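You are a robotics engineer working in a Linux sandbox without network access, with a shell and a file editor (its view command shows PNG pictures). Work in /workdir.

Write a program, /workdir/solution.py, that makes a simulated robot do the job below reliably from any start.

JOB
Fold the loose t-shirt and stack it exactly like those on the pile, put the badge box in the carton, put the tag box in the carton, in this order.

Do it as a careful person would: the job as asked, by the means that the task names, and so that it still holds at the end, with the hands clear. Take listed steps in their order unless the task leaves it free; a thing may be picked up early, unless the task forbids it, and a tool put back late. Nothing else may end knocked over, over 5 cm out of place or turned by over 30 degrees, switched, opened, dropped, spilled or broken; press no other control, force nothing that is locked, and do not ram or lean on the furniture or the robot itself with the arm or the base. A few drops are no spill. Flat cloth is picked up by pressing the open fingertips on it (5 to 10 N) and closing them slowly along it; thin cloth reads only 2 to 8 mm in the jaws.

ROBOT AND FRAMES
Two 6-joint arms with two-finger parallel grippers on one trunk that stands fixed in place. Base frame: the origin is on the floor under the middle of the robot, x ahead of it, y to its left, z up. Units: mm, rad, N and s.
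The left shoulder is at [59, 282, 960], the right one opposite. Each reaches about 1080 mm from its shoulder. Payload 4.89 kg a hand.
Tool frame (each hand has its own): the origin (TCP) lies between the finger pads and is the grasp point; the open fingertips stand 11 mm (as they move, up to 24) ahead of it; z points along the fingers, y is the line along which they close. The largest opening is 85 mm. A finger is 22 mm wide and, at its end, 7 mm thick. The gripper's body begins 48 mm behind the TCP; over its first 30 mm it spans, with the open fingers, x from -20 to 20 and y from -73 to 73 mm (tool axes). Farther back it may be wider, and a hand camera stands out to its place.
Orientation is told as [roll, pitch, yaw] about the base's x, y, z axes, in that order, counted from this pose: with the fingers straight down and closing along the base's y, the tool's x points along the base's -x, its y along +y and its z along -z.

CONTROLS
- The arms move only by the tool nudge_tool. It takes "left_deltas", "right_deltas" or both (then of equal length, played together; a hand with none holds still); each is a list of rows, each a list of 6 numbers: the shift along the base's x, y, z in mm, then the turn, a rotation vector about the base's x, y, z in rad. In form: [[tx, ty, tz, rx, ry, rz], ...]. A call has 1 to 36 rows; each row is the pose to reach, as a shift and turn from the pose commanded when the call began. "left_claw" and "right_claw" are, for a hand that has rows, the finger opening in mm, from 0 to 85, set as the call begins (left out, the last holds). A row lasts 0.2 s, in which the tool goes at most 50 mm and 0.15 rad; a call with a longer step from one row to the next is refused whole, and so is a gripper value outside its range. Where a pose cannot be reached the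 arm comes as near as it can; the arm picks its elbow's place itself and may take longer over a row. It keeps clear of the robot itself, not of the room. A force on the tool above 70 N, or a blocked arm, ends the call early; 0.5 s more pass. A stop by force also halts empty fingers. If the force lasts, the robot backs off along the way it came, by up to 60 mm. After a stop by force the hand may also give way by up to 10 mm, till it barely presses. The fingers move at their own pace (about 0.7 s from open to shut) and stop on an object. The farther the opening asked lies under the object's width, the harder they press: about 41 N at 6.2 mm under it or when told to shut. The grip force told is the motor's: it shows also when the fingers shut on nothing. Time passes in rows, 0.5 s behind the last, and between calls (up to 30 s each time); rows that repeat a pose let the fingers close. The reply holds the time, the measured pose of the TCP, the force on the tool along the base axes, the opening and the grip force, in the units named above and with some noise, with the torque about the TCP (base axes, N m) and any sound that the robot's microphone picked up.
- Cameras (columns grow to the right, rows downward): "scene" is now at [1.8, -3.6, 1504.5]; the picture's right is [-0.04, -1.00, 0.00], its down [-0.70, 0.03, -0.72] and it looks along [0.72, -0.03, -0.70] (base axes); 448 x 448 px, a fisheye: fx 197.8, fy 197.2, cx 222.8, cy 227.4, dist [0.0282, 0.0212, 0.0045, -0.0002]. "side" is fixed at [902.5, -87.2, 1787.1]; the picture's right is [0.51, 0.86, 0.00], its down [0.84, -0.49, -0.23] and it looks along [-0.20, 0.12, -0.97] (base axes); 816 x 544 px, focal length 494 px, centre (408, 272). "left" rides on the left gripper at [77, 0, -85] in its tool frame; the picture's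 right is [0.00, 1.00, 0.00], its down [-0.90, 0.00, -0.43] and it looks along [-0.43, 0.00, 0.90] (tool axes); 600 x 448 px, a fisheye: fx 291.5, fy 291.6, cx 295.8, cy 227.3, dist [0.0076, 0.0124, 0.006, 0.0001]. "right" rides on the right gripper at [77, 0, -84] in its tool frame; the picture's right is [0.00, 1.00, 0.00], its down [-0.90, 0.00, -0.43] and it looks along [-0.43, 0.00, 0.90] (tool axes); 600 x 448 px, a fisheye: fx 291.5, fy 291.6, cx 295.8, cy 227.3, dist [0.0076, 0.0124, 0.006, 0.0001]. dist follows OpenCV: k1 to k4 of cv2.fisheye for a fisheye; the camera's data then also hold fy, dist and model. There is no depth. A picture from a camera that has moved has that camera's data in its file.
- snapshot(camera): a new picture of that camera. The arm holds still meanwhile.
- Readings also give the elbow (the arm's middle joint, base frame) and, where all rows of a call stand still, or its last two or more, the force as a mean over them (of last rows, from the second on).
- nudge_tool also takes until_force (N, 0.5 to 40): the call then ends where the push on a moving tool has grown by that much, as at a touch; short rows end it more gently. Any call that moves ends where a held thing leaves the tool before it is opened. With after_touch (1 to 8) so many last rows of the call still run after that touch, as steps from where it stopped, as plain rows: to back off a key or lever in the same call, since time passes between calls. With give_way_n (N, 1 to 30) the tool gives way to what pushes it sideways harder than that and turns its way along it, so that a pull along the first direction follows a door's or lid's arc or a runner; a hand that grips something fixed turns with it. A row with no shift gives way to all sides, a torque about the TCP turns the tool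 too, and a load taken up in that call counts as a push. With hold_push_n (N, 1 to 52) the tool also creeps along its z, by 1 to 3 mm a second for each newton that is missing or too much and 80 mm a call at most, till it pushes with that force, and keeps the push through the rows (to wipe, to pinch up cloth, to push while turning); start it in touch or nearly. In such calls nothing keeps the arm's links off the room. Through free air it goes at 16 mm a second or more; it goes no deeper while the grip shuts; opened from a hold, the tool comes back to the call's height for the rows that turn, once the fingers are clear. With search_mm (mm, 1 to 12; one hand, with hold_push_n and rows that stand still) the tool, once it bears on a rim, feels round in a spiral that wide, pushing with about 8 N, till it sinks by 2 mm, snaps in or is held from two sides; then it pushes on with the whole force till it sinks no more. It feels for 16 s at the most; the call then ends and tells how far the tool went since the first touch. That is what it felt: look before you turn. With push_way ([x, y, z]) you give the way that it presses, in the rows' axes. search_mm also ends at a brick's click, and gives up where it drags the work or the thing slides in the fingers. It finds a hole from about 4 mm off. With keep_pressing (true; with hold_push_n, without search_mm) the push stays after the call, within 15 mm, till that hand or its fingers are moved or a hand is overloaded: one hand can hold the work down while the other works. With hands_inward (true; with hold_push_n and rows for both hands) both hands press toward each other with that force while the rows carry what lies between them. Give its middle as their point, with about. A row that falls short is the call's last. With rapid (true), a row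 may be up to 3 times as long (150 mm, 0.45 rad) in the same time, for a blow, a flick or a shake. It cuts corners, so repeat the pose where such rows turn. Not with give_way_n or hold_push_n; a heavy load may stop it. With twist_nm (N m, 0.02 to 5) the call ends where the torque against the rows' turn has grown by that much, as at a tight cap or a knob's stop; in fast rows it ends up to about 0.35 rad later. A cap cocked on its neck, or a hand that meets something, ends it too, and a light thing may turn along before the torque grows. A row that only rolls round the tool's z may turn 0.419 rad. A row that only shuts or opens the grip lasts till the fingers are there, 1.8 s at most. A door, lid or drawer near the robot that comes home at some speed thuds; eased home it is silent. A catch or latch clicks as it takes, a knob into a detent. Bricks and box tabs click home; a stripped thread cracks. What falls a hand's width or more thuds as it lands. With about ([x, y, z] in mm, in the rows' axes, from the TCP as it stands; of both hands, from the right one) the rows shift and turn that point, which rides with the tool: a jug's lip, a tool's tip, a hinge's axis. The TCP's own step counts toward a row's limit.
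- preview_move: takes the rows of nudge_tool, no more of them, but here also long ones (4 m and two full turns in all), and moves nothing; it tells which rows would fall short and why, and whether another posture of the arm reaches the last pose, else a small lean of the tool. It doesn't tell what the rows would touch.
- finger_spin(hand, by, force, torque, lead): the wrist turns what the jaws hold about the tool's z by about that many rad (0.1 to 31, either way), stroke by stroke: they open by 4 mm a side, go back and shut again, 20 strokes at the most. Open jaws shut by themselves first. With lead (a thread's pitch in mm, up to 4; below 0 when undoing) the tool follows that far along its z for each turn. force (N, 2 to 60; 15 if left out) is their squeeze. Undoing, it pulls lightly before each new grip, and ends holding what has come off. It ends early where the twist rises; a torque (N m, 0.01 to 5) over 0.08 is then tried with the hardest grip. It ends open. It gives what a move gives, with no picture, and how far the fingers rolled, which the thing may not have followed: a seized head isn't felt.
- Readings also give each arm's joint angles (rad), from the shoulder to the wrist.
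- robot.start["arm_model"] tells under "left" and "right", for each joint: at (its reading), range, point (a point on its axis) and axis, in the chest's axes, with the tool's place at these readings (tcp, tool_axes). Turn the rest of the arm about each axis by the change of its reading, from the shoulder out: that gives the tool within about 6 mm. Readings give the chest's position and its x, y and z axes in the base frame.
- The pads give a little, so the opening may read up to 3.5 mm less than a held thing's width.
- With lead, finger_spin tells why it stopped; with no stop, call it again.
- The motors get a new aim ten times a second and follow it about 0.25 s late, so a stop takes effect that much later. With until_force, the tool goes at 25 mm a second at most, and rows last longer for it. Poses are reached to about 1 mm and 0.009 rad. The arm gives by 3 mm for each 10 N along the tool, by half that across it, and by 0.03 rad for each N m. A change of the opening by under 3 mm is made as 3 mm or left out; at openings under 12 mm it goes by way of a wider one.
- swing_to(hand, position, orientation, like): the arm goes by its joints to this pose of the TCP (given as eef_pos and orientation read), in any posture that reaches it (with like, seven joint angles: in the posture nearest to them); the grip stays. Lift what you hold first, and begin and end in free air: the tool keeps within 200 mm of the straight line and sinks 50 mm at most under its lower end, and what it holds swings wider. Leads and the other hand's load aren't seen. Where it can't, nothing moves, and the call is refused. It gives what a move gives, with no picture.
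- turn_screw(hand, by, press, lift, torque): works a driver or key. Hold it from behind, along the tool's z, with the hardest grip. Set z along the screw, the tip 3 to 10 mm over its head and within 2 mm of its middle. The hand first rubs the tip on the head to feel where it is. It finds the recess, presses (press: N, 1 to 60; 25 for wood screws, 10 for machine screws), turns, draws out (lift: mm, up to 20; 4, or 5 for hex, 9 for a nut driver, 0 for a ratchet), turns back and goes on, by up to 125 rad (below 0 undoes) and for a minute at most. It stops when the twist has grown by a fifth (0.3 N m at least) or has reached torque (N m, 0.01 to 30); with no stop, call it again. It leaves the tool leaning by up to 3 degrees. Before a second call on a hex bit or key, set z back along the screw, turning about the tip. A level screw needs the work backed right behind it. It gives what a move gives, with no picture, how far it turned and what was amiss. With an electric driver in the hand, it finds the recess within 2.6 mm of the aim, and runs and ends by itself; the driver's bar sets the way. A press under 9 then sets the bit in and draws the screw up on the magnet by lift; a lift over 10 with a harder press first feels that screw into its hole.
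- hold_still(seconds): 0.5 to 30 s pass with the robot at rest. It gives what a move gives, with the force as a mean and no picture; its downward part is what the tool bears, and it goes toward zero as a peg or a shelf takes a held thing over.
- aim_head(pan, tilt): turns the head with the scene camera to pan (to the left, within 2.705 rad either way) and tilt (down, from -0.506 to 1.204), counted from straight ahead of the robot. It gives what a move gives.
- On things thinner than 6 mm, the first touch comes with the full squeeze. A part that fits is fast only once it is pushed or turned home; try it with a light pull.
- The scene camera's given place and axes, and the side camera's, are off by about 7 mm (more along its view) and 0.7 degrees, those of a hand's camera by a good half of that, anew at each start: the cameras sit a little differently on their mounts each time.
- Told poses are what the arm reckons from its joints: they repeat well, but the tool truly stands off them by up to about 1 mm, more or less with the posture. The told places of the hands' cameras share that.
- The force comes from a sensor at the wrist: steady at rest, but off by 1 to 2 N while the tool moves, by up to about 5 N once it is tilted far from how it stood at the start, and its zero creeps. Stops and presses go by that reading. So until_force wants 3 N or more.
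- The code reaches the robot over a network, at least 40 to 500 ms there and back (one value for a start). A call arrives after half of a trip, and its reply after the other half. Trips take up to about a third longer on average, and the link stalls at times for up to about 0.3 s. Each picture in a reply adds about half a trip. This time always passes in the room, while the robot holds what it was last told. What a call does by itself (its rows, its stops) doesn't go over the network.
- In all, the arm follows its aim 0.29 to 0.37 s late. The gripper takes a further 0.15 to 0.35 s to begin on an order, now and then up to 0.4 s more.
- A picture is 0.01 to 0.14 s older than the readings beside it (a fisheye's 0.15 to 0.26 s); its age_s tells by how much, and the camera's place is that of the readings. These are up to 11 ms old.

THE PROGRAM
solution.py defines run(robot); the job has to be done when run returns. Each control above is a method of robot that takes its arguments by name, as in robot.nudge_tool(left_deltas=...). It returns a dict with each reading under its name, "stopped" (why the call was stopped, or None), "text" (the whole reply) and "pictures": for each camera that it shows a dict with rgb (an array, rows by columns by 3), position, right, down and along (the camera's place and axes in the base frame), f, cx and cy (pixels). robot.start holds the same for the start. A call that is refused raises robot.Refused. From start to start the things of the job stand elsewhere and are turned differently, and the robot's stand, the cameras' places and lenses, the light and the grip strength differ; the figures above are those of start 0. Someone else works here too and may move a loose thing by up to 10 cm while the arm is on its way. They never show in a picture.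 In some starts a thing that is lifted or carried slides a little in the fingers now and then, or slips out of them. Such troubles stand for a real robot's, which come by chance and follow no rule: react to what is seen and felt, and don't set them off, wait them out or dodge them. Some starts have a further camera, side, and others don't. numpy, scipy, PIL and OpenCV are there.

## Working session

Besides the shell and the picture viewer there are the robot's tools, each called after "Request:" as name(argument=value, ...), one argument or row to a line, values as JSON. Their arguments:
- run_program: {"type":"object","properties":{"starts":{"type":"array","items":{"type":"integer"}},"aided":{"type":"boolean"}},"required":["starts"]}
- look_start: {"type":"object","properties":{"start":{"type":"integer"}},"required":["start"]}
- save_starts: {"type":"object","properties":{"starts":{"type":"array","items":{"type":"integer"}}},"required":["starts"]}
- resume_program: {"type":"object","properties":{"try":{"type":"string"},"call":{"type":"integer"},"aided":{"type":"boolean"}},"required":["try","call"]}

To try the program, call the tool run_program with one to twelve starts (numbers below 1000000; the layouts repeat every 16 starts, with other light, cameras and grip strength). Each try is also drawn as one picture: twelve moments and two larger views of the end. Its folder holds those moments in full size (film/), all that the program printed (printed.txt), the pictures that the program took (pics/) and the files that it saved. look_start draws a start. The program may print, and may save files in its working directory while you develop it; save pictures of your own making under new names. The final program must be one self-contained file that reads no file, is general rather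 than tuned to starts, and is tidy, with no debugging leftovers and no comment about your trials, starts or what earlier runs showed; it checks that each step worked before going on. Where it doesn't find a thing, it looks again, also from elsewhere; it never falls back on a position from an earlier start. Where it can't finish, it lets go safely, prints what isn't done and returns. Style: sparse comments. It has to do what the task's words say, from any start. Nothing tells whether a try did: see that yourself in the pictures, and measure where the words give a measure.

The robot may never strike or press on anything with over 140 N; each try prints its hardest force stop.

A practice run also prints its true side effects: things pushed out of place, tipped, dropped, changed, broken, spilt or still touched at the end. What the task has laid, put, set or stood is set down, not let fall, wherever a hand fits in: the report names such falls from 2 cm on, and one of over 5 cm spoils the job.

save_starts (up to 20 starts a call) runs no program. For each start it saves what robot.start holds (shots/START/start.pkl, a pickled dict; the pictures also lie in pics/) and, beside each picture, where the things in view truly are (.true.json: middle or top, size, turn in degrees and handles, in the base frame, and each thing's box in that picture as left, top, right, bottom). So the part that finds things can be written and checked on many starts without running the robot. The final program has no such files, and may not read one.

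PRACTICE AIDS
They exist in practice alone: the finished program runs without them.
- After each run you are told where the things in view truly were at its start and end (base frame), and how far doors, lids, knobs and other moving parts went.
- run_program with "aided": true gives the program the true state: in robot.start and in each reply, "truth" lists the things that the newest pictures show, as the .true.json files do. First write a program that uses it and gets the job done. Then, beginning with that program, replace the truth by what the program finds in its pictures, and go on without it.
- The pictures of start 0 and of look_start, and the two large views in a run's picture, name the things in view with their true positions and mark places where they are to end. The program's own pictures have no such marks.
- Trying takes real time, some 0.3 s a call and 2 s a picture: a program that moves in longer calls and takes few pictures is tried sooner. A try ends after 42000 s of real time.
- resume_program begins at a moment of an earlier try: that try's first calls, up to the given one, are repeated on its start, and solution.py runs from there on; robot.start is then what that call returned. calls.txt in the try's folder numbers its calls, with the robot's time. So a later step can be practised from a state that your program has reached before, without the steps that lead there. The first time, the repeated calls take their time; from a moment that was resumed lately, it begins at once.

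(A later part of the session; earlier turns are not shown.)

```bash
cd /workdir && python dev/final_check.py 032; for d in runs/032_start*; do echo "== $d"; cat $d/printed.txt; done
```

```text
1036 pile [222.0, 184.0, 34.0] new [228.0, 174.0, 62.0] off [0.0, 1.0] turn 0.3
1037 pile [221.0, 184.0, 36.0] new [231.0, 170.0, 66.0] off [5.0, 0.0] turn -3.4
1038 pile [220.0, 182.0, 38.0] new [237.0, 172.0, 65.0] off [5.0, 1.0] turn -2.0
1039 pile [220.0, 183.0, 38.0] new [225.0, 172.0, 71.0] off [7.0, -2.0] turn -3.5
1040 pile [221.0, 184.0, 37.0] new [230.0, 167.0, 67.0] off [5.0, 4.0] turn -0.0
1041 pile [220.0, 183.0, 37.0] new [230.0, 167.0, 68.0] off [2.0, 5.0] turn 1.3
1042 pile [222.0, 184.0, 34.0] new [221.0, 174.0, 66.0] off [0.0, 1.0] turn -0.2
1043 pile [221.0, 183.0, 30.0] new [228.0, 171.0, 61.0] off [3.0, 2.0] turn 0.2
1044 pile [221.0, 184.0, 36.0] new [230.0, 170.0, 69.0] off [4.0, 1.0] turn -1.6
1045 pile [220.0, 183.0, 36.0] new [231.0, 167.0, 65.0] off [8.0, 3.0] turn -0.7
1046 pile [221.0, 184.0, 36.0] new [229.0, 169.0, 70.0] off [7.0, 3.0] turn 0.0
1047 pile [222.0, 184.0, 31.0] new [231.0, 169.0, 61.0] off [7.0, 3.0] turn -0.7
== runs/032_start1036
== runs/032_start1037
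== runs/032_start1038
== runs/032_start1039
== runs/032_start1040
== runs/032_start1041
== runs/032_start1042
== runs/032_start1043
== runs/032_start1044
== runs/032_start1045
== runs/032_start1046
== runs/032_start1047
```

View /tmp/a.png

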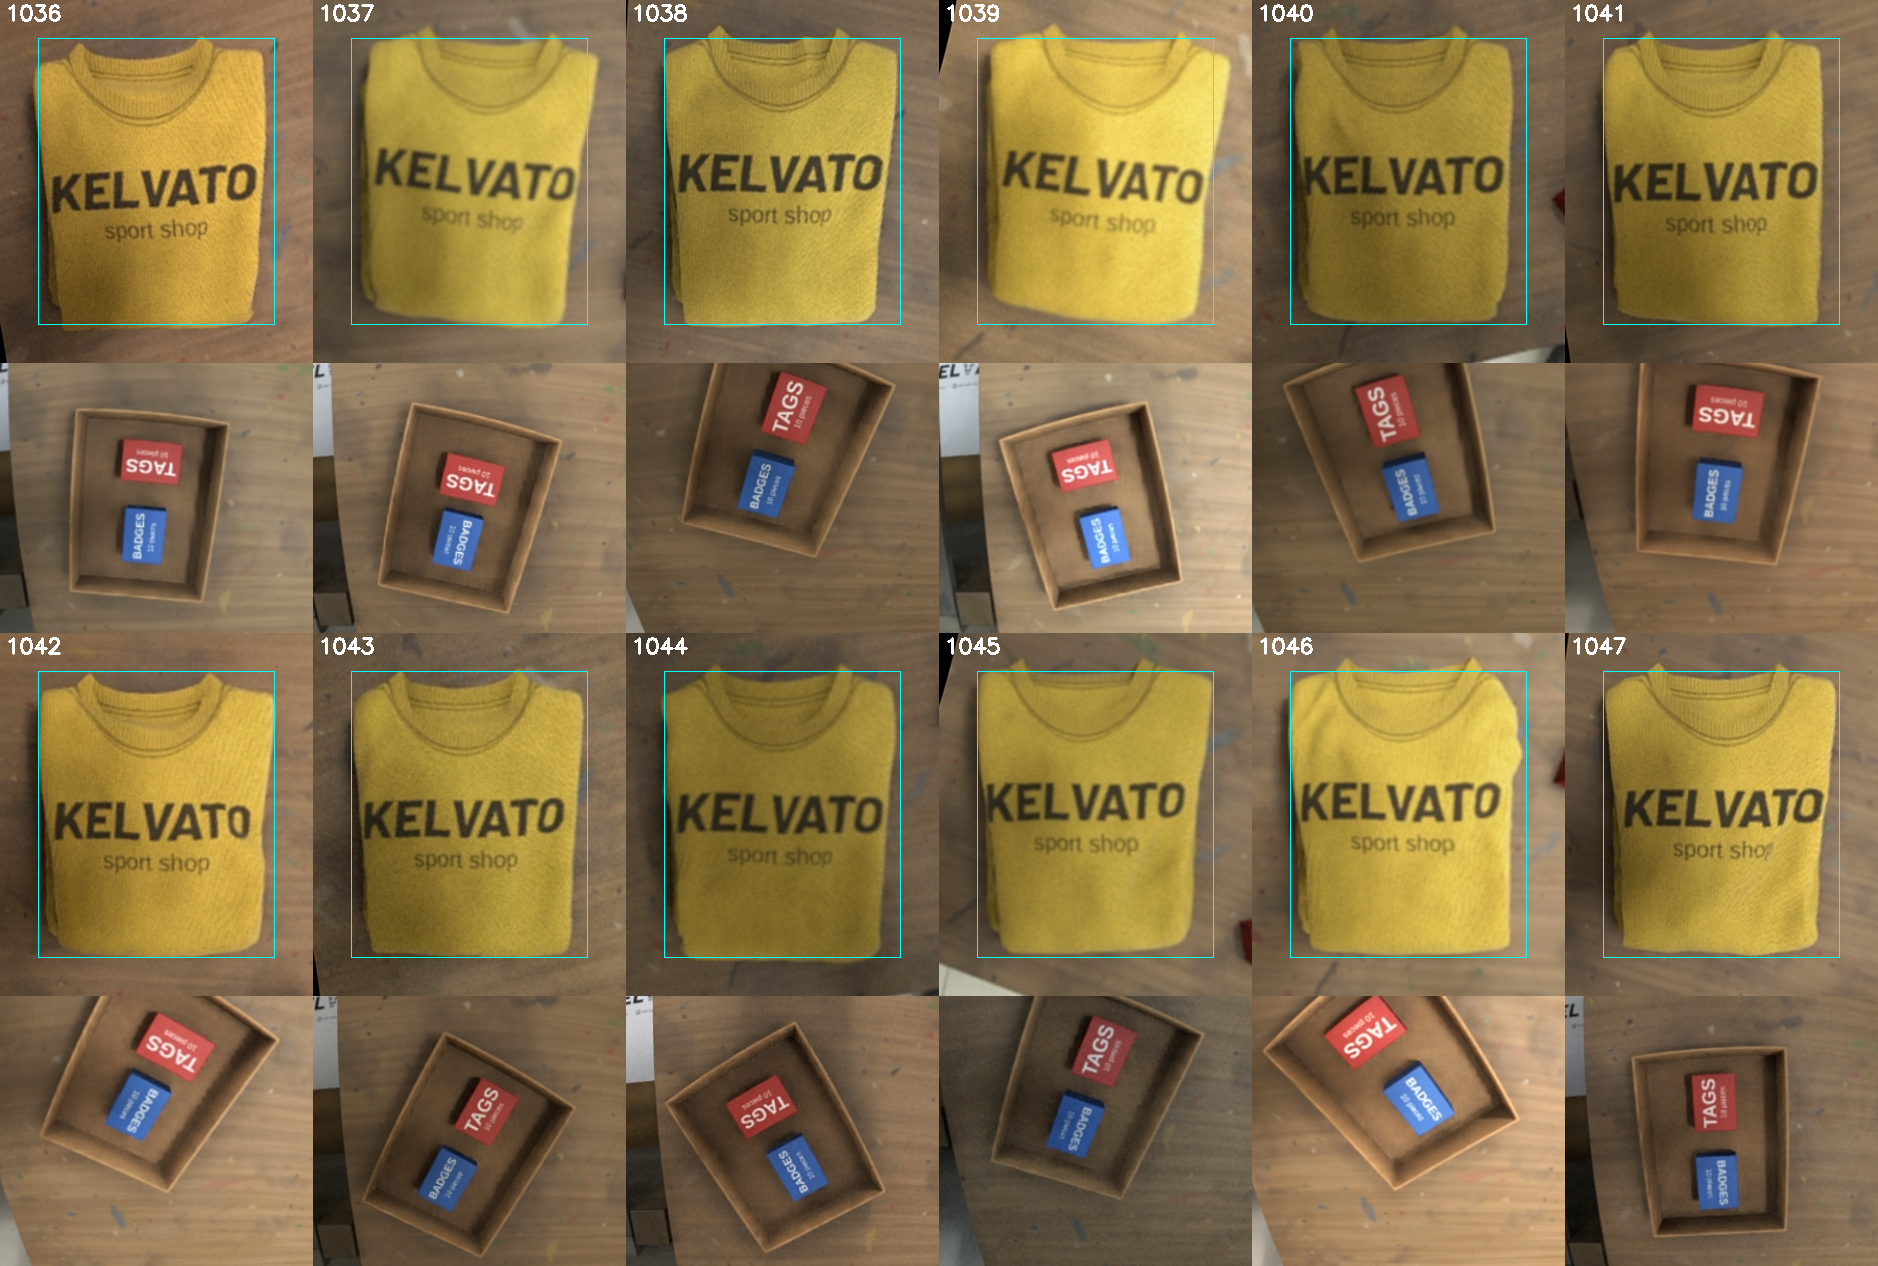

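```bash
cd /workdir && cat solution.py
```

```text
"""Fold the loose t-shirt onto its pile, then put the badge box and the tag box in the carton."""
from itertools import chain, combinations, product

import cv2
import numpy as np
from scipy.ndimage import maximum_filter1d
from scipy.optimize import least_squares, minimize
from scipy.spatial.transform import Rotation as Rot

HANDS = ("left", "right")
UP = np.array([0.0, 0.0, 1.0])
DOWN = Rot.from_matrix(np.diag([-1.0, 1.0, -1.0]))
AREA = (450.0, 1350.0, -560.0, 760.0)
BOXES = {"badge box": "blue", "tag box": "red"}
BOX_SIZE = (52.0, 38.0, 26.0)
CARTON_SIZE = (170.0, 130.0, 45.0)
CARTON_WALL = 4.0
HAND_LENGTH, WRIST_LINK, FINGERTIP = 242.0, 100.0, 24.0
HOVER = 90.0
# Fold lines from the shirt's middle, at the shoulder and at the hem, as parts of its width.
LEFT_FOLD, RIGHT_FOLD = (0.263, 0.218), (0.278, 0.205)
HALF_FOLD_BIAS, BEYOND, RIDGE, END_TILT, END_UP = 15.0, 45.0, 6.0, 50.0, 30.0
PINCH_FORCE, SPREAD_FORCE, PAT_FORCE = 9.0, 4.0, 10.0
MIDDLE_OPENING, ALL_LAYERS = 70.0, 6.0


class Trouble(Exception):
    pass


class Moved(Exception):
    pass


def heading(angle):
    a = np.radians(angle)
    return np.array([np.cos(a), np.sin(a), 0.0])


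def rot(yaw=0.0, tilt=0.0, towards=0.0):
    """Fingers down, turned by yaw, then leant so that they point a little towards a heading (degrees)."""
    lean = Rot.from_rotvec(-np.radians(tilt) * heading(towards + 90))
    return lean * Rot.from_euler("z", yaw, degrees=True) * DOWN


def wrap(angle, period=360.0):
    return (angle + period / 2) % period - period / 2


class Block:
    """An upright cuboid: the middle of its foot, the heading of its length, and length, width, height."""

    def __init__(self, foot, angle, size):
        self.foot, self.angle, self.size = np.array(foot, float), float(angle), np.array(size, float)
        self.u, self.v = heading(angle), heading(angle + 90)

    def at(self, along=0.0, across=0.0, up=0.0):
        return self.foot + along * self.u + across * self.v + up * UP

    def local(self, points):
        return (points - self.foot) @ np.array([self.u, self.v, UP]).T

    def corners(self):
        return np.array([self.at(*(self.size * k)) for k in product((-0.5, 0.5), (-0.5, 0.5), (0, 1))])

    def gap(self, points):
        beyond = np.abs(self.local(points) - self.size[2] / 2 * UP) - self.size / 2
        return np.linalg.norm(np.maximum(beyond, 0), axis=-1).min()


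class View:
    """A hand camera's picture; mount corrects the camera's told place by a shift and a turn in its own axes."""

    def __init__(self, hand, picture, mounts):
        self.hand, self.picture, self.mounts = hand, picture, mounts
        self.rgb = np.asarray(picture["rgb"], np.uint8)
        self.told = np.array([picture[k] for k in ("right", "down", "along")], float)

    def pose(self, mount=None):
        m = self.mounts[self.hand] if mount is None else mount
        return self.picture["position"] + m[:3] @ self.told, Rot.from_rotvec(m[3:]).as_matrix() @ self.told

    def local(self, points):
        origin, axes = self.pose()
        return (points - origin) @ axes.T

    def pixels(self, points):
        q, p = self.local(points), self.picture
        r = np.hypot(q[..., 0], q[..., 1]) + 1e-9
        t = np.arctan2(r, q[..., 2])
        t = t * (1 + sum(k * t ** (2 * i + 2) for i, k in enumerate(p["dist"])))
        return np.stack([p["cx"] + p["f"] * t * q[..., 0] / r, p["cy"] + p["fy"] * t * q[..., 1] / r], -1)

    def sample(self, points):
        uv = self.pixels(points).astype(np.float32)
        return cv2.remap(self.rgb, uv[..., 0], uv[..., 1], cv2.INTER_CUBIC)


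class Plane:
    """A level grid of points: columns run along a heading, rows to the left of it."""

    def __init__(self, middle, length, width, pitch=1.0, angle=0.0):
        self.pitch, self.u, self.v = pitch, heading(angle), heading(angle + 90)
        self.origin = np.asarray(middle, float) - length / 2 * self.u - width / 2 * self.v
        self.points = self.place(np.dstack(np.meshgrid(np.arange(length / pitch), np.arange(width / pitch))))

    @classmethod
    def whole(cls, z, pitch):
        x0, x1, y0, y1 = AREA
        return cls([(x0 + x1) / 2, (y0 + y1) / 2, z], x1 - x0, y1 - y0, pitch)

    def place(self, cells):
        cells = np.asarray(cells, float) * self.pitch
        return self.origin + cells[..., :1] * self.u + cells[..., 1:] * self.v


def channels(rgb):
    return cv2.split(cv2.GaussianBlur(rgb.astype(np.float32), (0, 0), 1.0))


def yellowness(r, g, b):
    return (g - 0.4 * r - 0.6 * b) / (g + 20)


def coloured(rgb, colour):
    r, g, b = channels(rgb)
    if colour == "blue":
        return (np.minimum(b - r, 1.5 * (b - g)) > 22).astype(np.uint8)
    if colour == "red":
        return (np.minimum(r + b - 2 * g, r - b) > 38).astype(np.uint8)
    tint, hue, warm = yellowness(r, g, b), (g - b) / np.maximum(r - b, 1), (r > b + 15) & (g > 40)
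    if warm.sum() < 100:
        return np.zeros(r.shape, np.uint8)
    # Both are counted from the wood's values; overexposed cloth loses its tint but keeps its hue.
    faded = (hue > np.percentile(hue[warm], 20) + 0.27) & (g > 200) & (g > b + 25)
    return (faded | (tint > min(np.percentile(tint[warm], 20), 0.1) + 0.125)).astype(np.uint8)


def blobs(mask, clean=3):
    """Outlines of the mask's patches, largest first."""
    mask = cv2.morphologyEx(mask, cv2.MORPH_OPEN, np.ones((clean, clean), np.uint8))
    found = cv2.findContours(mask, cv2.RETR_EXTERNAL, cv2.CHAIN_APPROX_NONE)[0]
    return sorted((c[:, 0] for c in found), key=cv2.contourArea, reverse=True)


def filled(outline, shape):
    return cv2.fillPoly(np.zeros(shape[:2], np.uint8), [outline], 1)


def detail(rgb):
    grey = np.log(rgb.astype(np.float32).mean(2) + 8)
    return cv2.GaussianBlur(grey, (0, 0), 1.2) - cv2.GaussianBlur(grey, (0, 0), 6)


def rough_height(views):
    """The height at which the pictures agree best on what the table looks like."""
    def agreement(z):
        points = Plane([850, 100, z], 500, 900, 3).points
        marks = [detail(view.sample(points)) for view in views]
        marks = [m / np.sqrt(cv2.GaussianBlur(m * m, (0, 0), 8) + 1e-5) for m in marks]
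        return sum(np.mean(a * b) for a, b in combinations(marks, 2))
    return max(np.arange(620.0, 880.0, 4.0), key=agreement)


def calibrate(views, z):
    """Fits both cameras' mounts and the table's height to marks that several pictures show."""
    plane = Plane.whole(z, 1.25)
    flat = [np.clip(128 + 500 * detail(v.sample(plane.points)), 0, 255).astype(np.uint8) for v in views]
    pairs = []
    for i, j in combinations(range(len(views)), 2):
        steep = np.all([np.linalg.norm(plane.points - views[k].pose()[0], axis=2) < 620 for k in (i, j)], 0)
        a = cv2.goodFeaturesToTrack(flat[i], 250, 0.003, 14, mask=steep.astype(np.uint8), blockSize=9)
        if a is None:
            continue
        b = cv2.calcOpticalFlowPyrLK(flat[i], flat[j], a, None, winSize=(25, 25), maxLevel=2)[0]
        back = cv2.calcOpticalFlowPyrLK(flat[j], flat[i], b, None, winSize=(25, 25), maxLevel=2)[0]
        good = (np.linalg.norm(back - a, axis=2) < 0.3) & (np.linalg.norm(b - a, axis=2) < 20)
        if good.sum() >= 8:
            pairs.append([(views[k], views[k].local(plane.place(c[good]))) for k, c in ((i, a), (j, b))])
    if len(pairs) < 4:
        return z
    scale = np.tile([4.0] * 3 + [0.007] * 3, 2)

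    def hit(view, rays, p):
        origin, axes = view.pose((p[:12] * scale).reshape(2, 6)[HANDS.index(view.hand)])
        rays = rays @ axes
        return origin[:2] + rays[:, :2] * ((z + p[12] - origin[2]) / rays[:, 2:])

    def gaps(p):
        return np.concatenate([(hit(*a, p) - hit(*b, p)).ravel() for a, b in pairs])

    p = np.zeros(13)
    for soft in (4.0, 1.5, 0.7, 0.7):
        weight = np.repeat(1 / (1 + (gaps(p).reshape(-1, 2) ** 2).sum(1) / soft ** 2), 2)
        p = least_squares(lambda q: np.concatenate([gaps(q) * weight, 2 * q[:12]]), p).x
    views[0].mounts.update(zip(HANDS, (p[:12] * scale).reshape(2, 6)))
    return z + p[12]


def cloth_at(view, plane):
    """The filled patch of cloth in the middle of a plane."""
    mask = cv2.morphologyEx(coloured(view.sample(plane.points), "yellow"), cv2.MORPH_CLOSE, np.ones((7, 7), np.uint8))
    middle = (mask.shape[1] / 2, mask.shape[0] / 2)
    for outline in blobs(mask, 5):
        if cv2.pointPolygonTest(outline, middle, False) >= 0:
            return filled(outline, mask.shape)
    return None


def square_up(view, middle, angle, reach, part):
    """Centres a frame on a piece of cloth by its two sides over a part of its length; gives it with the mask in it."""
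    for _ in range(3):
        plane = Plane(middle, 2 * reach, 2 * reach, 1.0, angle)
        mask = cloth_at(view, plane)
        if mask is None:
            return None
        first, last = np.flatnonzero(mask[reach - 70:reach + 70].mean(0) > 0.1)[[0, -1]]
        columns = np.arange(*(first + np.array(part) * (last - first)).astype(int))
        left, right = mask[reach:, columns].argmin(0), mask[reach - 1::-1, columns].argmin(0)
        centre, along = (left - right - 1) / 2, columns - (first + last) / 2
        keep = np.ones(len(columns), bool)
        for _ in range(3):
            slope, offset = np.polyfit(along[keep], centre[keep], 1)
            miss = np.abs(centre - slope * along - offset)
            keep = miss <= max(1.0, np.percentile(miss, 75))
        middle, angle = plane.place([(first + last) / 2, reach + offset]), angle + np.degrees(np.arctan(slope))
    return Block(middle, wrap(angle), [last - first, np.median(left + right), 0]), mask


def find_shirt(view, z):
    """The spread shirt: its body heading from hem to collar, half its span, and how far ahead its shoulders lie."""
    plane = Plane.whole(z, 4)
    outlines = blobs(coloured(view.sample(plane.points), "yellow"))
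    if not outlines or cv2.contourArea(outlines[0]) * 16 < 80000:
        return None
    mask = filled(outlines[0], plane.points.shape)
    cells = np.argwhere(mask)[::5, ::-1]
    middle = cells.mean(0)

    def symmetry(angle):
        v = heading(angle + 90)[:2]
        c = np.rint(cells - 2 * np.outer((cells - middle) @ v, v)).astype(int)
        return mask[c[:, 1].clip(0, mask.shape[0] - 1), c[:, 0].clip(0, mask.shape[1] - 1)].mean()

    angle = max(range(-90, 90), key=symmetry)
    along, across = ((cells - middle) @ heading(angle + k)[:2] for k in (0, 90))
    if np.mean(along * across ** 2) < 0:
        angle += 180
    found = square_up(view, plane.place(middle), angle, 340, (0.05, 0.5))
    if found is None:
        return None
    body, mask = found
    both = mask[340:] & mask[339::-1]
    if 2 * both.sum() < 0.94 * mask.sum() or not 1.0 < body.size[0] / max(body.size[1], 1) < 1.8:
        return None
    shoulder = np.flatnonzero(both[int(0.3 * body.size[1])])[-1] - 340
    return body, np.flatnonzero(both.any(1))[-1], shoulder


def spot_cloth(view, z, *apart_from):
    """The middle of the largest patch of folded cloth that lies apart from the known ones."""
    plane = Plane.whole(z, 4)
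    for outline in blobs(coloured(view.sample(plane.points), "yellow")):
        middle = plane.place(cv2.minAreaRect(outline)[0])
        if 15000 < cv2.contourArea(outline) * 16 < 110000 and all(known.gap(middle) > 60 for known in apart_from):
            return middle
    return None


def cloth_moved(before, now):
    """Whether two pictures from one place differ in where they show cloth and where bare table."""
    tints = []
    for rgb in (before, now):
        r, g, b = channels(rgb)
        tints.append(np.where((r > 1.35 * b + 10) & (g < 220), yellowness(r, g, b), np.nan))
    changed = np.nan_to_num(np.abs(tints[1] - tints[0])) > 0.15
    return cv2.erode(changed.astype(np.uint8), np.ones((3, 3), np.uint8)).sum() > 30


def top_height(views, middle, table):
    """The height at which two pictures of a patch agree best."""
    def agreement(z):
        a, b = (detail(v.sample(Plane([*middle[:2], z], 120, 120).points)).ravel() for v in views)
        return np.corrcoef(a, b)[0, 1]
    return max(np.arange(table + 4, table + 160), key=agreement)


def find_folded(view, middle, table, top):
    """A folded shirt or a pile of them, heading to the end where the collar dents the outline."""
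    plane = Plane([*middle[:2], top - 8], 460, 460)
    mask = cloth_at(view, plane)
    if mask is None:
        return None
    centre, _, turn = cv2.minAreaRect(cv2.findNonZero(mask))
    cells = np.argwhere(mask)[:, ::-1] - centre

    def dent(angle):
        along, across = cells @ heading(angle)[:2], np.abs(cells @ heading(angle + 90)[:2])
        return np.ptp(along) + 3 * (along[across < 65].max() - along[across < 20].max())

    found = square_up(view, plane.place(centre), max(turn + np.arange(0, 360, 90), key=dent), 230, (0.12, 0.85))
    if found is None or found[1][[0, -1]].any() or found[1][:, [0, -1]].any():
        return None
    block = found[0]
    return Block([*block.foot[:2], table], block.angle, [*block.size[:2], top - table])


def box_outlines(view, colour, z):
    """Whole outlines of box-sized patches of a colour, cast on the plane at z."""
    coarse, out = Plane.whole(z, 3), []
    for outline in blobs(coloured(view.sample(coarse.points), colour))[:3]:
        plane = Plane(coarse.place(outline.mean(0)), 200, 200, 0.7)
        fine = [c for c in blobs(coloured(view.sample(plane.points), colour), 5) if cv2.contourArea(c) > 120]
        if fine:
            near = [c for c in fine if np.linalg.norm(c.mean(0) - fine[0].mean(0)) < 60]
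            hull = cv2.convexHull(np.vstack(near))[:, 0]
            if 700 < cv2.contourArea(hull) * 0.49 < 14000:
                out.append(plane.place(hull))
    return out


def fit_box(view, outline, floor):
    """Fits the box, standing on any of its faces, to an outline; gives it with the misfit in mm."""
    rays = np.array([heading(a) for a in range(0, 360, 10)]).T
    seen, eye, fits = (outline @ rays).max(0), view.pose()[0], []
    for k, angle in product(range(3), (0, 45, 90, 135)):
        def block(p):
            return Block([p[0], p[1], floor], p[2], np.roll(BOX_SIZE, k))

        def misfit(p):
            corners = block(p).corners()
            cast = eye + (corners - eye) * ((outline[0, 2] - eye[2]) / (corners[:, 2:] - eye[2]))
            return (cast @ rays).max(0) - p[3] - seen

        p = least_squares(lambda q: np.append(misfit(q), q[3] - 1), [*outline.mean(0)[:2], angle, 1], loss="soft_l1").x
        fits.append((block(p), np.abs(misfit(p)).mean() + 0.3 * abs(p[3] - 1) + 0.7 * (k > 0)))
    return min(fits, key=lambda fit: fit[1])


def find_box(view, colour, floor):
    fits = [fit_box(view, outline, floor) for outline in box_outlines(view, colour, floor + 13)]
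    return min((fit for fit in fits if fit[1] < 2.5), key=lambda fit: fit[1], default=(None,))[0]


def cardboard(rgb):
    """The brightness of what is brown; other places are left out."""
    r, g, b = cv2.split(rgb.astype(np.float32))
< truncated lines 348-657 >
...arts = [pile.at(pile.size[0] / 2 + beyond, 7, top + hang) for beyond in np.linspace(BEYOND, 12, 8)]
    first = next((p for p in starts if arms.reaches("left", p, rot(yaw, 44, pile.angle))), starts[-1])
    last = pile.at(RIDGE - pile.size[0] / 2, -4, top + END_UP)
    tilt = arms.least_tilt("left", first, yaw, pile.angle)
    arms.move({"left": [(grip[0] + 200 * UP, grip[1])]})
    pinch(bench, {"left": grip}, MIDDLE_OPENING, ALL_LAYERS, 6 * strip.v)
    arms.move({"left": [(grip[0] + (top + hang + 5) * UP, None)]}, step=30, rest=1)
    arms.move({"left": [(first, rot(yaw, tilt, pile.angle))]}, step=35, rest=2)
    check_hold(arms, "left")
    first = first - 22 * UP - 6 * pile.u
    arms.move({"left": [(first + f * (last - first), rot(yaw, tilt + (END_TILT - tilt) * f ** 2, pile.angle))
                        for f in np.linspace(0, 1, 17)]}, step=40)
    away = (0, 0), (0, 0), (-30, 15), (-50, 70), (-50, 150)
    arms.move({"left": [(last + back * pile.u + up * UP, None) for back, up in away]}, step=20, claws={"left": 25})
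    return pile


def smooth_out(bench, pile):
    """Spreads the fingertips on the collar to draw out any pleat, then pats the shirt flat."""
    arms = bench.arms
    spreads = [(along, SPREAD_FORCE, (40, 62, 85)) for along in (85, 52)]
    pats = [(along, PAT_FORCE, (85,)) for along in (-85, -30, 20, 55)]
    for along, force, openings in spreads + pats:
        above = pile.at(along, 0, pile.size[2] + 85)
        turn = rot(pile.angle, arms.least_tilt("left", above, pile.angle, pile.angle), pile.angle)
        arms.move({"left": [(above, turn)]}, claws={"left": openings[0]})
        if arms.touch_down("left", 75, force):
            for opening in openings[1:]:
                arms.set_claws({"left": opening}, rows=3, hold_push_n=force)
        arms.rise(above[2], ["left"])


def is_square(bench, pile):
    """Checks that the shirt lies on the pile; tells whether their edges agree."""
    new = measure_pile(bench, pile.foot) or measure_pile(bench, pile.foot + [-20, -20, 0])
    if new is None or new.size[2] < pile.size[2] + 10:
        raise Trouble("the shirt does not lie on the pile")
    bench.things["pile"] = Block(new.foot, new.angle, new.size + 10)
    edges = np.abs(pile.local(new.foot)[:2]) + np.abs(new.size - pile.size)[:2] / 2
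    return edges.max() < 25 and abs(wrap(new.angle - pile.angle)) < 12


def hand_hull(position, turn, opening):
    """Points on the fingers, the gripper's body and the camera."""
    half = opening / 2
    profile = [*np.linspace([half + 7, 20], [half + 12, -8], 4), *np.linspace([half + 22, -22], [73, -50], 3), [73, -78]]
    points = [(x, side * y, z) for y, z in profile for x in (-13, 0, 13) for side in (-1, 1)]
    return position + turn.apply(points + list(product((55, 77, 99), (-22, 0, 22), (-65,))))


def walls(carton):
    length, width, height = carton.size
    ends = [Block(carton.at(s * (length - CARTON_WALL) / 2), carton.angle, [CARTON_WALL, width, height]) for s in (-1, 1)]
    return ends + [Block(carton.at(0, s * (width - CARTON_WALL) / 2), carton.angle, [length, CARTON_WALL, height])
                   for s in (-1, 1)]


def inside(box, carton):
    return np.all(np.abs(carton.local(box.corners())[:, :2]) < carton.size[:2] / 2 + 4)


class Grip:
    """A hold on a box from above, across its width, leant about the line along which the fingers close."""

    def __init__(self, hand, box, quarter, tilt):
        self.hand, self.tilt, self.kind = hand, tilt, (hand, quarter, tilt)
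        self.yaw = wrap(box.angle + 90 * quarter)
        self.size = box.size[[1, 0, 2]] if quarter % 2 else box.size
        self.offset = np.array([0.0, 0.0, max(FINGERTIP + 5, box.size[2] - 4)])

    def pose(self, foot, yaw, up=0.0):
        return Block(foot, yaw, self.size).at(*self.offset) + up * UP, rot(yaw, self.tilt, yaw)


class Packer:
    """Puts boxes in the carton; what only the left hand reaches is first brought to a free spot for the right."""

    def __init__(self, bench, relay):
        self.bench, self.arms, self.things, self.relay = bench, bench.arms, bench.things, relay
        self.carton, self.doubts, self.failed = None, 0, set()

    def others(self, name):
        return [block for other, block in self.things.items() if other != name]

    def room(self, name, grip, foot, yaw, extra):
        """The clearance of the hand at a place; None where the arm does not get there."""
        poses = [grip.pose(foot, yaw, up) for up in (0, HOVER)]
        if abs(yaw) > 130 or not all(self.arms.reaches(grip.hand, *pose) for pose in poses):
            return None
        points = hand_hull(*poses[0], grip.size[1] + extra)
        return min(block.gap(points) for block in walls(self.carton) + self.others(name))

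    def gaps(self, grip, foot, yaw, blocks):
        corners = Block(foot, yaw, grip.size).corners()
        points = (corners[:, None] + corners[None]).reshape(-1, 3) / 2
        return [block.gap(points) for block in blocks]

    def slot(self, name, grip):
        """The best place in the carton for this hold: merit, foot and yaw. The first box leaves the near end free."""
        carton, options = self.carton, []
        taken = [box for box in self.others(name) if inside(box, carton)]
        taken = taken or [Block(carton.at(-50), carton.angle, [70, carton.size[1], 20])]
        for along, across, quarter in product(range(-54, 55, 6), (0, -15, 15), (0, -1, 1)):
            foot, yaw = carton.at(along, across, CARTON_WALL), carton.angle + 90 * quarter
            room = self.room(name, grip, foot, yaw, 16)
            if room is not None:
                room = min(room + 4, 22, *self.gaps(grip, foot, yaw, walls(carton) + taken))
                if room > 6:
                    options.append((room - 0.05 * abs(across) - 0.03 * abs(yaw), foot, yaw))
        return max(options, key=lambda option: option[0], default=None)

    def spot(self, name, grip):
        """A place on the bare table from where the right hand can take the box."""
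        for yaw, shift in product((0, -45, 45, -90, 90), (0, 70, -70)):
            foot = self.relay + [0, shift, 0]
            if min(self.room(name, grip, foot, yaw, 24) or 0, *self.gaps(grip, foot, yaw, self.others(name))) > 20:
                return 20.0, foot, yaw
        return None

    def choose(self, name, box):
        """The hold with the most room round it, and whether it takes the box all the way to the carton."""
        plans = [("right", self.slot), ("left", self.spot), ("right", self.spot)]
        for hand, target in plans if box.foot[1] < 180 else plans[1:2]:
            options = []
            for quarter, tilt in product(range(4), (0, 12, 24, 34)):
                grip = Grip(hand, box, quarter, tilt)
                room = None if grip.kind in self.failed else self.room(name, grip, box.foot, grip.yaw, 24)
                place = target(name, grip) if room is not None and room > 2 else None
                if place:
                    options.append((min(room, 20) + place[0] - 0.15 * tilt - 0.03 * abs(grip.yaw), grip))
            if options:
                return max(options, key=lambda option: option[0])[1], target == self.slot
        raise Trouble(f"the {name} or the carton is out of reach")

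    def locate(self, name, views=()):
        self.things[name] = self.bench.search(name, lambda view: find_box(view, BOXES[name], self.bench.table), views)
        return self.things[name]

    def locate_carton(self):
        """Looks at the carton from above, noting the boxes in sight; gives that view."""
        bench, views = self.bench, self.bench.views[3:]
        for _ in range(5):
            if self.carton is None:
                self.carton, views = bench.search("carton", lambda view: find_carton(view, bench.table), views), ()
            bench.park("left")
            bench.arms.rise(bench.table + 170, ["right"])
            view = bench.look_down("right", self.carton.foot, 220, 0)
            before, self.carton = self.carton, find_carton(view, bench.table)
            if self.carton is not None and np.linalg.norm(self.carton.foot - before.foot) < 20:
                boxes = {name: find_box(view, colour, bench.table) for name, colour in BOXES.items()}
                self.things.update({name: box for name, box in boxes.items() if box is not None})
                return view
        raise Trouble("the carton was not found")

    def take(self, name, grip):
        """Comes down on the box, looking again on the way, and grips it lightly; False if it is not there."""
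        arms, hand, box = self.arms, grip.hand, self.things[name]
        arms.rise(grip.pose(box.foot, grip.yaw, HOVER)[0][2] - 20, [hand])
        for up in (HOVER, box.size[2] + 8):
            if not arms.follow({hand: [grip.pose(box.foot, grip.yaw, up)]}, claws={hand: min(85, grip.size[1] + 24)}, rest=2):
                self.failed.add(grip.kind)
                return False
            seen = find_box(self.bench.look(hand), BOXES[name], self.bench.table)
            if seen is None:
                return False
            turned = wrap(seen.angle - box.angle, 180)
            moved = np.linalg.norm(seen.foot - box.foot) > 15 or abs(turned) > 15 or seen.size[2] != box.size[2]
            self.things[name] = box = seen
            if moved:
                return False
            grip.yaw += turned
        arms.move({hand: [grip.pose(box.foot, grip.yaw, up)]})
        if arms.touch_down(hand, up):
            return False
        for under in (4, 7):
            arms.set_claws({hand: grip.size[1] - under}, rows=2)
            if arms.squeezes(hand):
                return abs(arms.opening(hand) - grip.size[1]) < 7
        return False

    def carry(self, name, grip, foot, yaw):
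        """Carries the box low, rising only over what is in the way; gives its last height, or None if it did not get there."""
        solids, table = [self.carton] + self.others(name), self.bench.table

        def height(place, angle):
            return next((up for up in range(20, 200, 5) if min(
                *(block.gap(hand_hull(*grip.pose(place, angle, up), grip.size[1])) for block in solids),
                *self.gaps(grip, place + up * UP, angle, solids)) > 14), 200)

        places = np.linspace([*self.things[name].foot[:2], table], [*foot[:2], table], 13)
        angles = np.linspace(grip.yaw, yaw, 13)
        ups = maximum_filter1d(list(map(height, places, angles)), 5)
        way = list(map(grip.pose, places, angles, ups))
        arrived = self.arms.follow({grip.hand: way}, step=30, rest=2)
        self.things[name], grip.yaw = Block(places[-1], yaw, grip.size), yaw
        return ups[-1] if arrived and self.arms.squeezes(grip.hand) else None

    def set_down(self, name, grip, place):
        """Carries the box to a place and lowers it till it stands; False, and still held or lost, if that fails."""
        if place is None:
            return False
        _, foot, yaw = place
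        up = self.carry(name, grip, foot, yaw)
        if up is None:
            return False
        top = self.arms.aim[grip.hand][0][2]
        self.arms.touch_down(grip.hand, up + 8, 3.5)
        if self.arms.pose(grip.hand)[0][2] < grip.pose(foot, yaw, 16)[0][2]:
            return True
        self.arms.rise(top, [grip.hand])
        return False

    def over_carton(self, name, grip):
        """Brings the box over the carton's middle and looks whether the carton has stayed and how the box sits."""
        up = self.carry(name, grip, self.carton.foot, self.slot(name, grip)[2])
        if up is None:
            return False
        view, held = self.bench.look(grip.hand), self.things[name]
        box = find_box(view, BOXES[name], self.bench.table + up)
        if box is not None and abs(held.local(box.foot)[0]) > 5:
            grip.offset[0] -= held.local(box.foot)[0]
        return self.doubts >= 2 or carton_stays(view, self.carton)

    def bring(self, name, grip, to_carton):
        """Sets the held box down in the carton, or else on the table, unless it slips out first."""
        if to_carton:
            if self.over_carton(name, grip) and self.set_down(name, grip, self.slot(name, grip)):
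                return
            self.doubts += self.arms.squeezes(grip.hand)
        for _ in range(2):
            if not self.arms.squeezes(grip.hand) or self.set_down(name, grip, self.spot(name, grip)):
                return
        raise Trouble(f"no way was found to set the {name} down")

    def let_go(self, grip):
        arms, hand = self.arms, grip.hand
        arms.set_claws({hand: min(85, max(arms.opening(hand), grip.size[1]) + 16)}, rows=2)
        arms.rise(self.bench.table + HOVER + 30, [hand])
        arms.set_claws({hand: 85})

    def pack(self, name):
        """Works on a box till a look from above shows it in the carton."""
        views, self.doubts, self.failed = [self.locate_carton()], 0, set()
        for _ in range(12):
            box = self.locate(name, views)
            if inside(box, self.carton):
                return
            grip, to_carton = self.choose(name, box)
            self.bench.park(HANDS[grip.hand == "left"])
            taken = self.take(name, grip)
            if taken:
                self.bring(name, grip, to_carton)
            self.let_go(grip)
            views = [self.bench.look(grip.hand)]
            if taken and to_carton:
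                views.insert(0, self.locate_carton())
        raise Trouble(f"the {name} could not be put in the carton")


def let_go_safely(bench):
    """Sets down whatever is still held, opens the fingers and lifts the hands clear."""
    arms = bench.arms
    holding = [hand for hand in HANDS if arms.squeezes(hand) and arms.opening(hand) > 1.5]
    if holding:
        depth = max(5, min(arms.pose(hand)[0][2] for hand in holding) - bench.table - FINGERTIP)
        arms.follow({hand: [arms.shifted(hand, -depth * UP)] for hand in holding}, step=5, until_force=4.0)
    arms.set_claws({hand: min(85, arms.opening(hand) + 20) for hand in HANDS}, rows=2)
    bench.clear()


def run(robot):
    bench = Bench(robot)
    steps = ["fold and stack the t-shirt"] + [f"put the {name} in the carton" for name in BOXES]
    try:
        bench.views = views = list(bench.survey())
        bench.table = calibrate(views, calibrate(views, rough_height(views[:4])))
        body = bench.watchful(fold_sides)
        pile = bench.watchful(stack, body)
        smooth_out(bench, pile)
        if not is_square(bench, pile):
            print("not done: the folded shirt lies on the pile, but not square with it")
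        steps.pop(0)
        packer = Packer(bench, body.at(-110, -50))
        for name in BOXES:
            packer.pack(name)
            steps.pop(0)
        bench.park(*HANDS)
    except (Trouble, robot.Refused) as trouble:
        print(f"stopped: {trouble}; not done: {', '.join(steps) or 'parking the hands'}")
        let_go_safely(bench)
```

```bash
cd /workdir && cat dev/final_check.py; ls runs/032_start1041 runs/032_start1041/pics | head -80; tail -75 runs/032_start1041/calls.txt | cut -c1-160
```

```text
import sys,glob,os; sys.path.insert(0,'/workdir')
from res import PILES,frame,box,around
PILES[15]=(827,526,-71)
import vis
exec(''.join(open(f'src/{n}.py').read() for n in ('a_head','b_view','c_find')))
cols=[]
for d in sorted(sum((glob.glob(f'runs/{r}_start*') for r in sys.argv[1:]),[]),key=lambda d:int(d.split('start')[1])):
    k=int(d.split('start')[1]); px,py,yaw=PILES[k%16]
    m={h:np.zeros(6) for h in HANDS}
    V=[View(h,vis.load(sorted(glob.glob(f'{d}/pics/*_{h}.png'))[i]),m) for i in (1,2,3) for h in HANDS]
    z=calibrate(V,calibrate(V,rough_height(V[:4])))
    L=[View('left',vis.load(f),m) for f in sorted(glob.glob(d+'/pics/*_left.png'))[4:]]
    over=[v for v in L if np.hypot(v.pose()[0][0]-px,v.pose()[0][1]-py)<200 and v.pose()[0][2]>1080 and abs(v.told[0][0])>0.7]
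    mid=np.array([px,py,745.])
    out=[]
    for pair in (over[:2],over[-2:]):
        top=top_height(pair,mid,745.); out.append((find_folded(pair[1],mid,745.,top),pair[1],top))
    (a,va,ta),(b,vb,tb)=out
    print(k,'pile',np.round(a.size).tolist(),'new',np.round(b.size).tolist(),'off',np.round(a.local(b.foot)[:2]).tolist(),'turn',round(wrap(b.angle-a.angle),1))
    o,ax=vb.pose(); pic={**vb.picture,'position':o,'right':ax[0],'down':ax[1],'along':ax[2]}
    im=box(frame(pic,(px,py),yaw+90,803,L=290,W=250,s=1.25),229,189,1.25); cv2.putText(im,str(k),(5,20),0,0.7,(255,255,255),2)
    o,ax=over[-2].pose(); pic={**over[-2].picture,'position':o,'right':ax[0],'down':ax[1],'along':ax[2]}
    R=vis.load(sorted(glob.glob(d+'/pics/*_right.png'))[-1])
    c=cv2.resize(R["rgb"][0:260,150:450],(im.shape[1],270))
    cols.append(np.vstack([im,c]))
while len(cols)%6: cols.append(np.zeros_like(cols[0]))
vis.save('/tmp/a.png',np.vstack([np.hstack(cols[i:i+6]) for i in range(0,len(cols),6)]))
runs/032_start1041:
calls.txt
film
film.png
pics
printed.txt
solution.py

runs/032_start1041/pics:
000_left.json
000_left.png
000_right.json
000_right.png
000_scene.json
000_scene.png
000_side.json
000_side.png
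002_left.json
002_left.png
003_right.json
003_right.png
005_left.json
005_left.png
007_right.json
007_right.png
009_left.json
009_left.png
010_right.json
010_right.png
011_scene.json
011_scene.png
013_scene.json
013_scene.png
024_scene.json
024_scene.png
027_left.json
027_left.png
030_left.json
030_left.png
032_left.json
032_left.png
036_scene.json
036_scene.png
076_left.json
076_left.png
078_left.json
078_left.png
082_right.json
082_right.png
085_left.json
085_left.png
088_right.json
088_right.png
091_right.json
091_right.png
097_right.json
097_right.png
104_right.json
104_right.png
108_right.json
108_right.png
112_right.json
112_right.png
114_left.json
114_left.png
118_left.json
118_left.png
120_left.json
120_left.png
124_left.json
124_left.png
127_left.json
127_left.png
130_left.json
130_left.png
138_left.json
138_left.png
142_left.json
142_left.png
144_left.json
76 160.8 s nudge_tool
77 160.9 s snapshot
78 164.9 s nudge_tool
79 168.2 s nudge_tool
80 169.8 s nudge_tool
81 170.9 s nudge_tool
82 172.4 s nudge_tool
83 172.5 s snapshot
84 173.5 s nudge_tool
85 174.7 s nudge_tool
86 176.2 s nudge_tool
87 176.3 s snapshot
88 178.6 s nudge_tool
89 179.9 s nudge_tool
90 180.1 s snapshot
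91 184.5 s nudge_tool
92 184.6 s snapshot
93 188.0 s nudge_tool
94 190.5 s nudge_tool
95 190.6 s snapshot
96 192.3 s nudge_tool
97 192.4 s snapshot
98 194.0 s nudge_tool
99 195.2 s nudge_tool
100 196.1 s nudge_tool
101 196.2 s snapshot
102 198.2 s nudge_tool
103 199.7 s nudge_tool
104 199.8 s snapshot
105 201.5 s nudge_tool
106 201.6 s snapshot
107 202.6 s nudge_tool
108 204.7 s nudge_tool
109 206.5 s nudge_tool
110 208.1 s nudge_tool
111 209.6 s nudge_tool
112 210.7 s nudge_tool
113 212.1 s nudge_tool
114 212.2 s snapshot
115 213.2 s nudge_tool
116 214.8 s nudge_tool
117 214.8 s snapshot
118 216.5 s nudge_tool
119 216.6 s snapshot
120 217.7 s nudge_tool
121 219.8 s nudge_tool
122 222.2 s nudge_tool
123 225.9 s nudge_tool
124 227.8 s nudge_tool
125 229.6 s nudge_tool
126 230.9 s nudge_tool
127 232.2 s nudge_tool
128 232.3 s snapshot
129 234.4 s nudge_tool
130 238.2 s nudge_tool
131 241.6 s nudge_tool
132 241.7 s snapshot
133 243.4 s nudge_tool
134 243.4 s snapshot
135 244.5 s nudge_tool
136 246.7 s nudge_tool
137 248.2 s nudge_tool
138 254.4 s nudge_tool
139 254.5 s snapshot
140 258.5 s nudge_tool
141 261.9 s nudge_tool
142 263.6 s nudge_tool
143 264.8 s nudge_tool
144 266.1 s nudge_tool
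145 266.2 s snapshot
146 268.1 s nudge_tool
147 269.2 s nudge_tool
148 270.9 s nudge_tool
149 271.0 s snapshot
150 274.9 s nudge_tool
```

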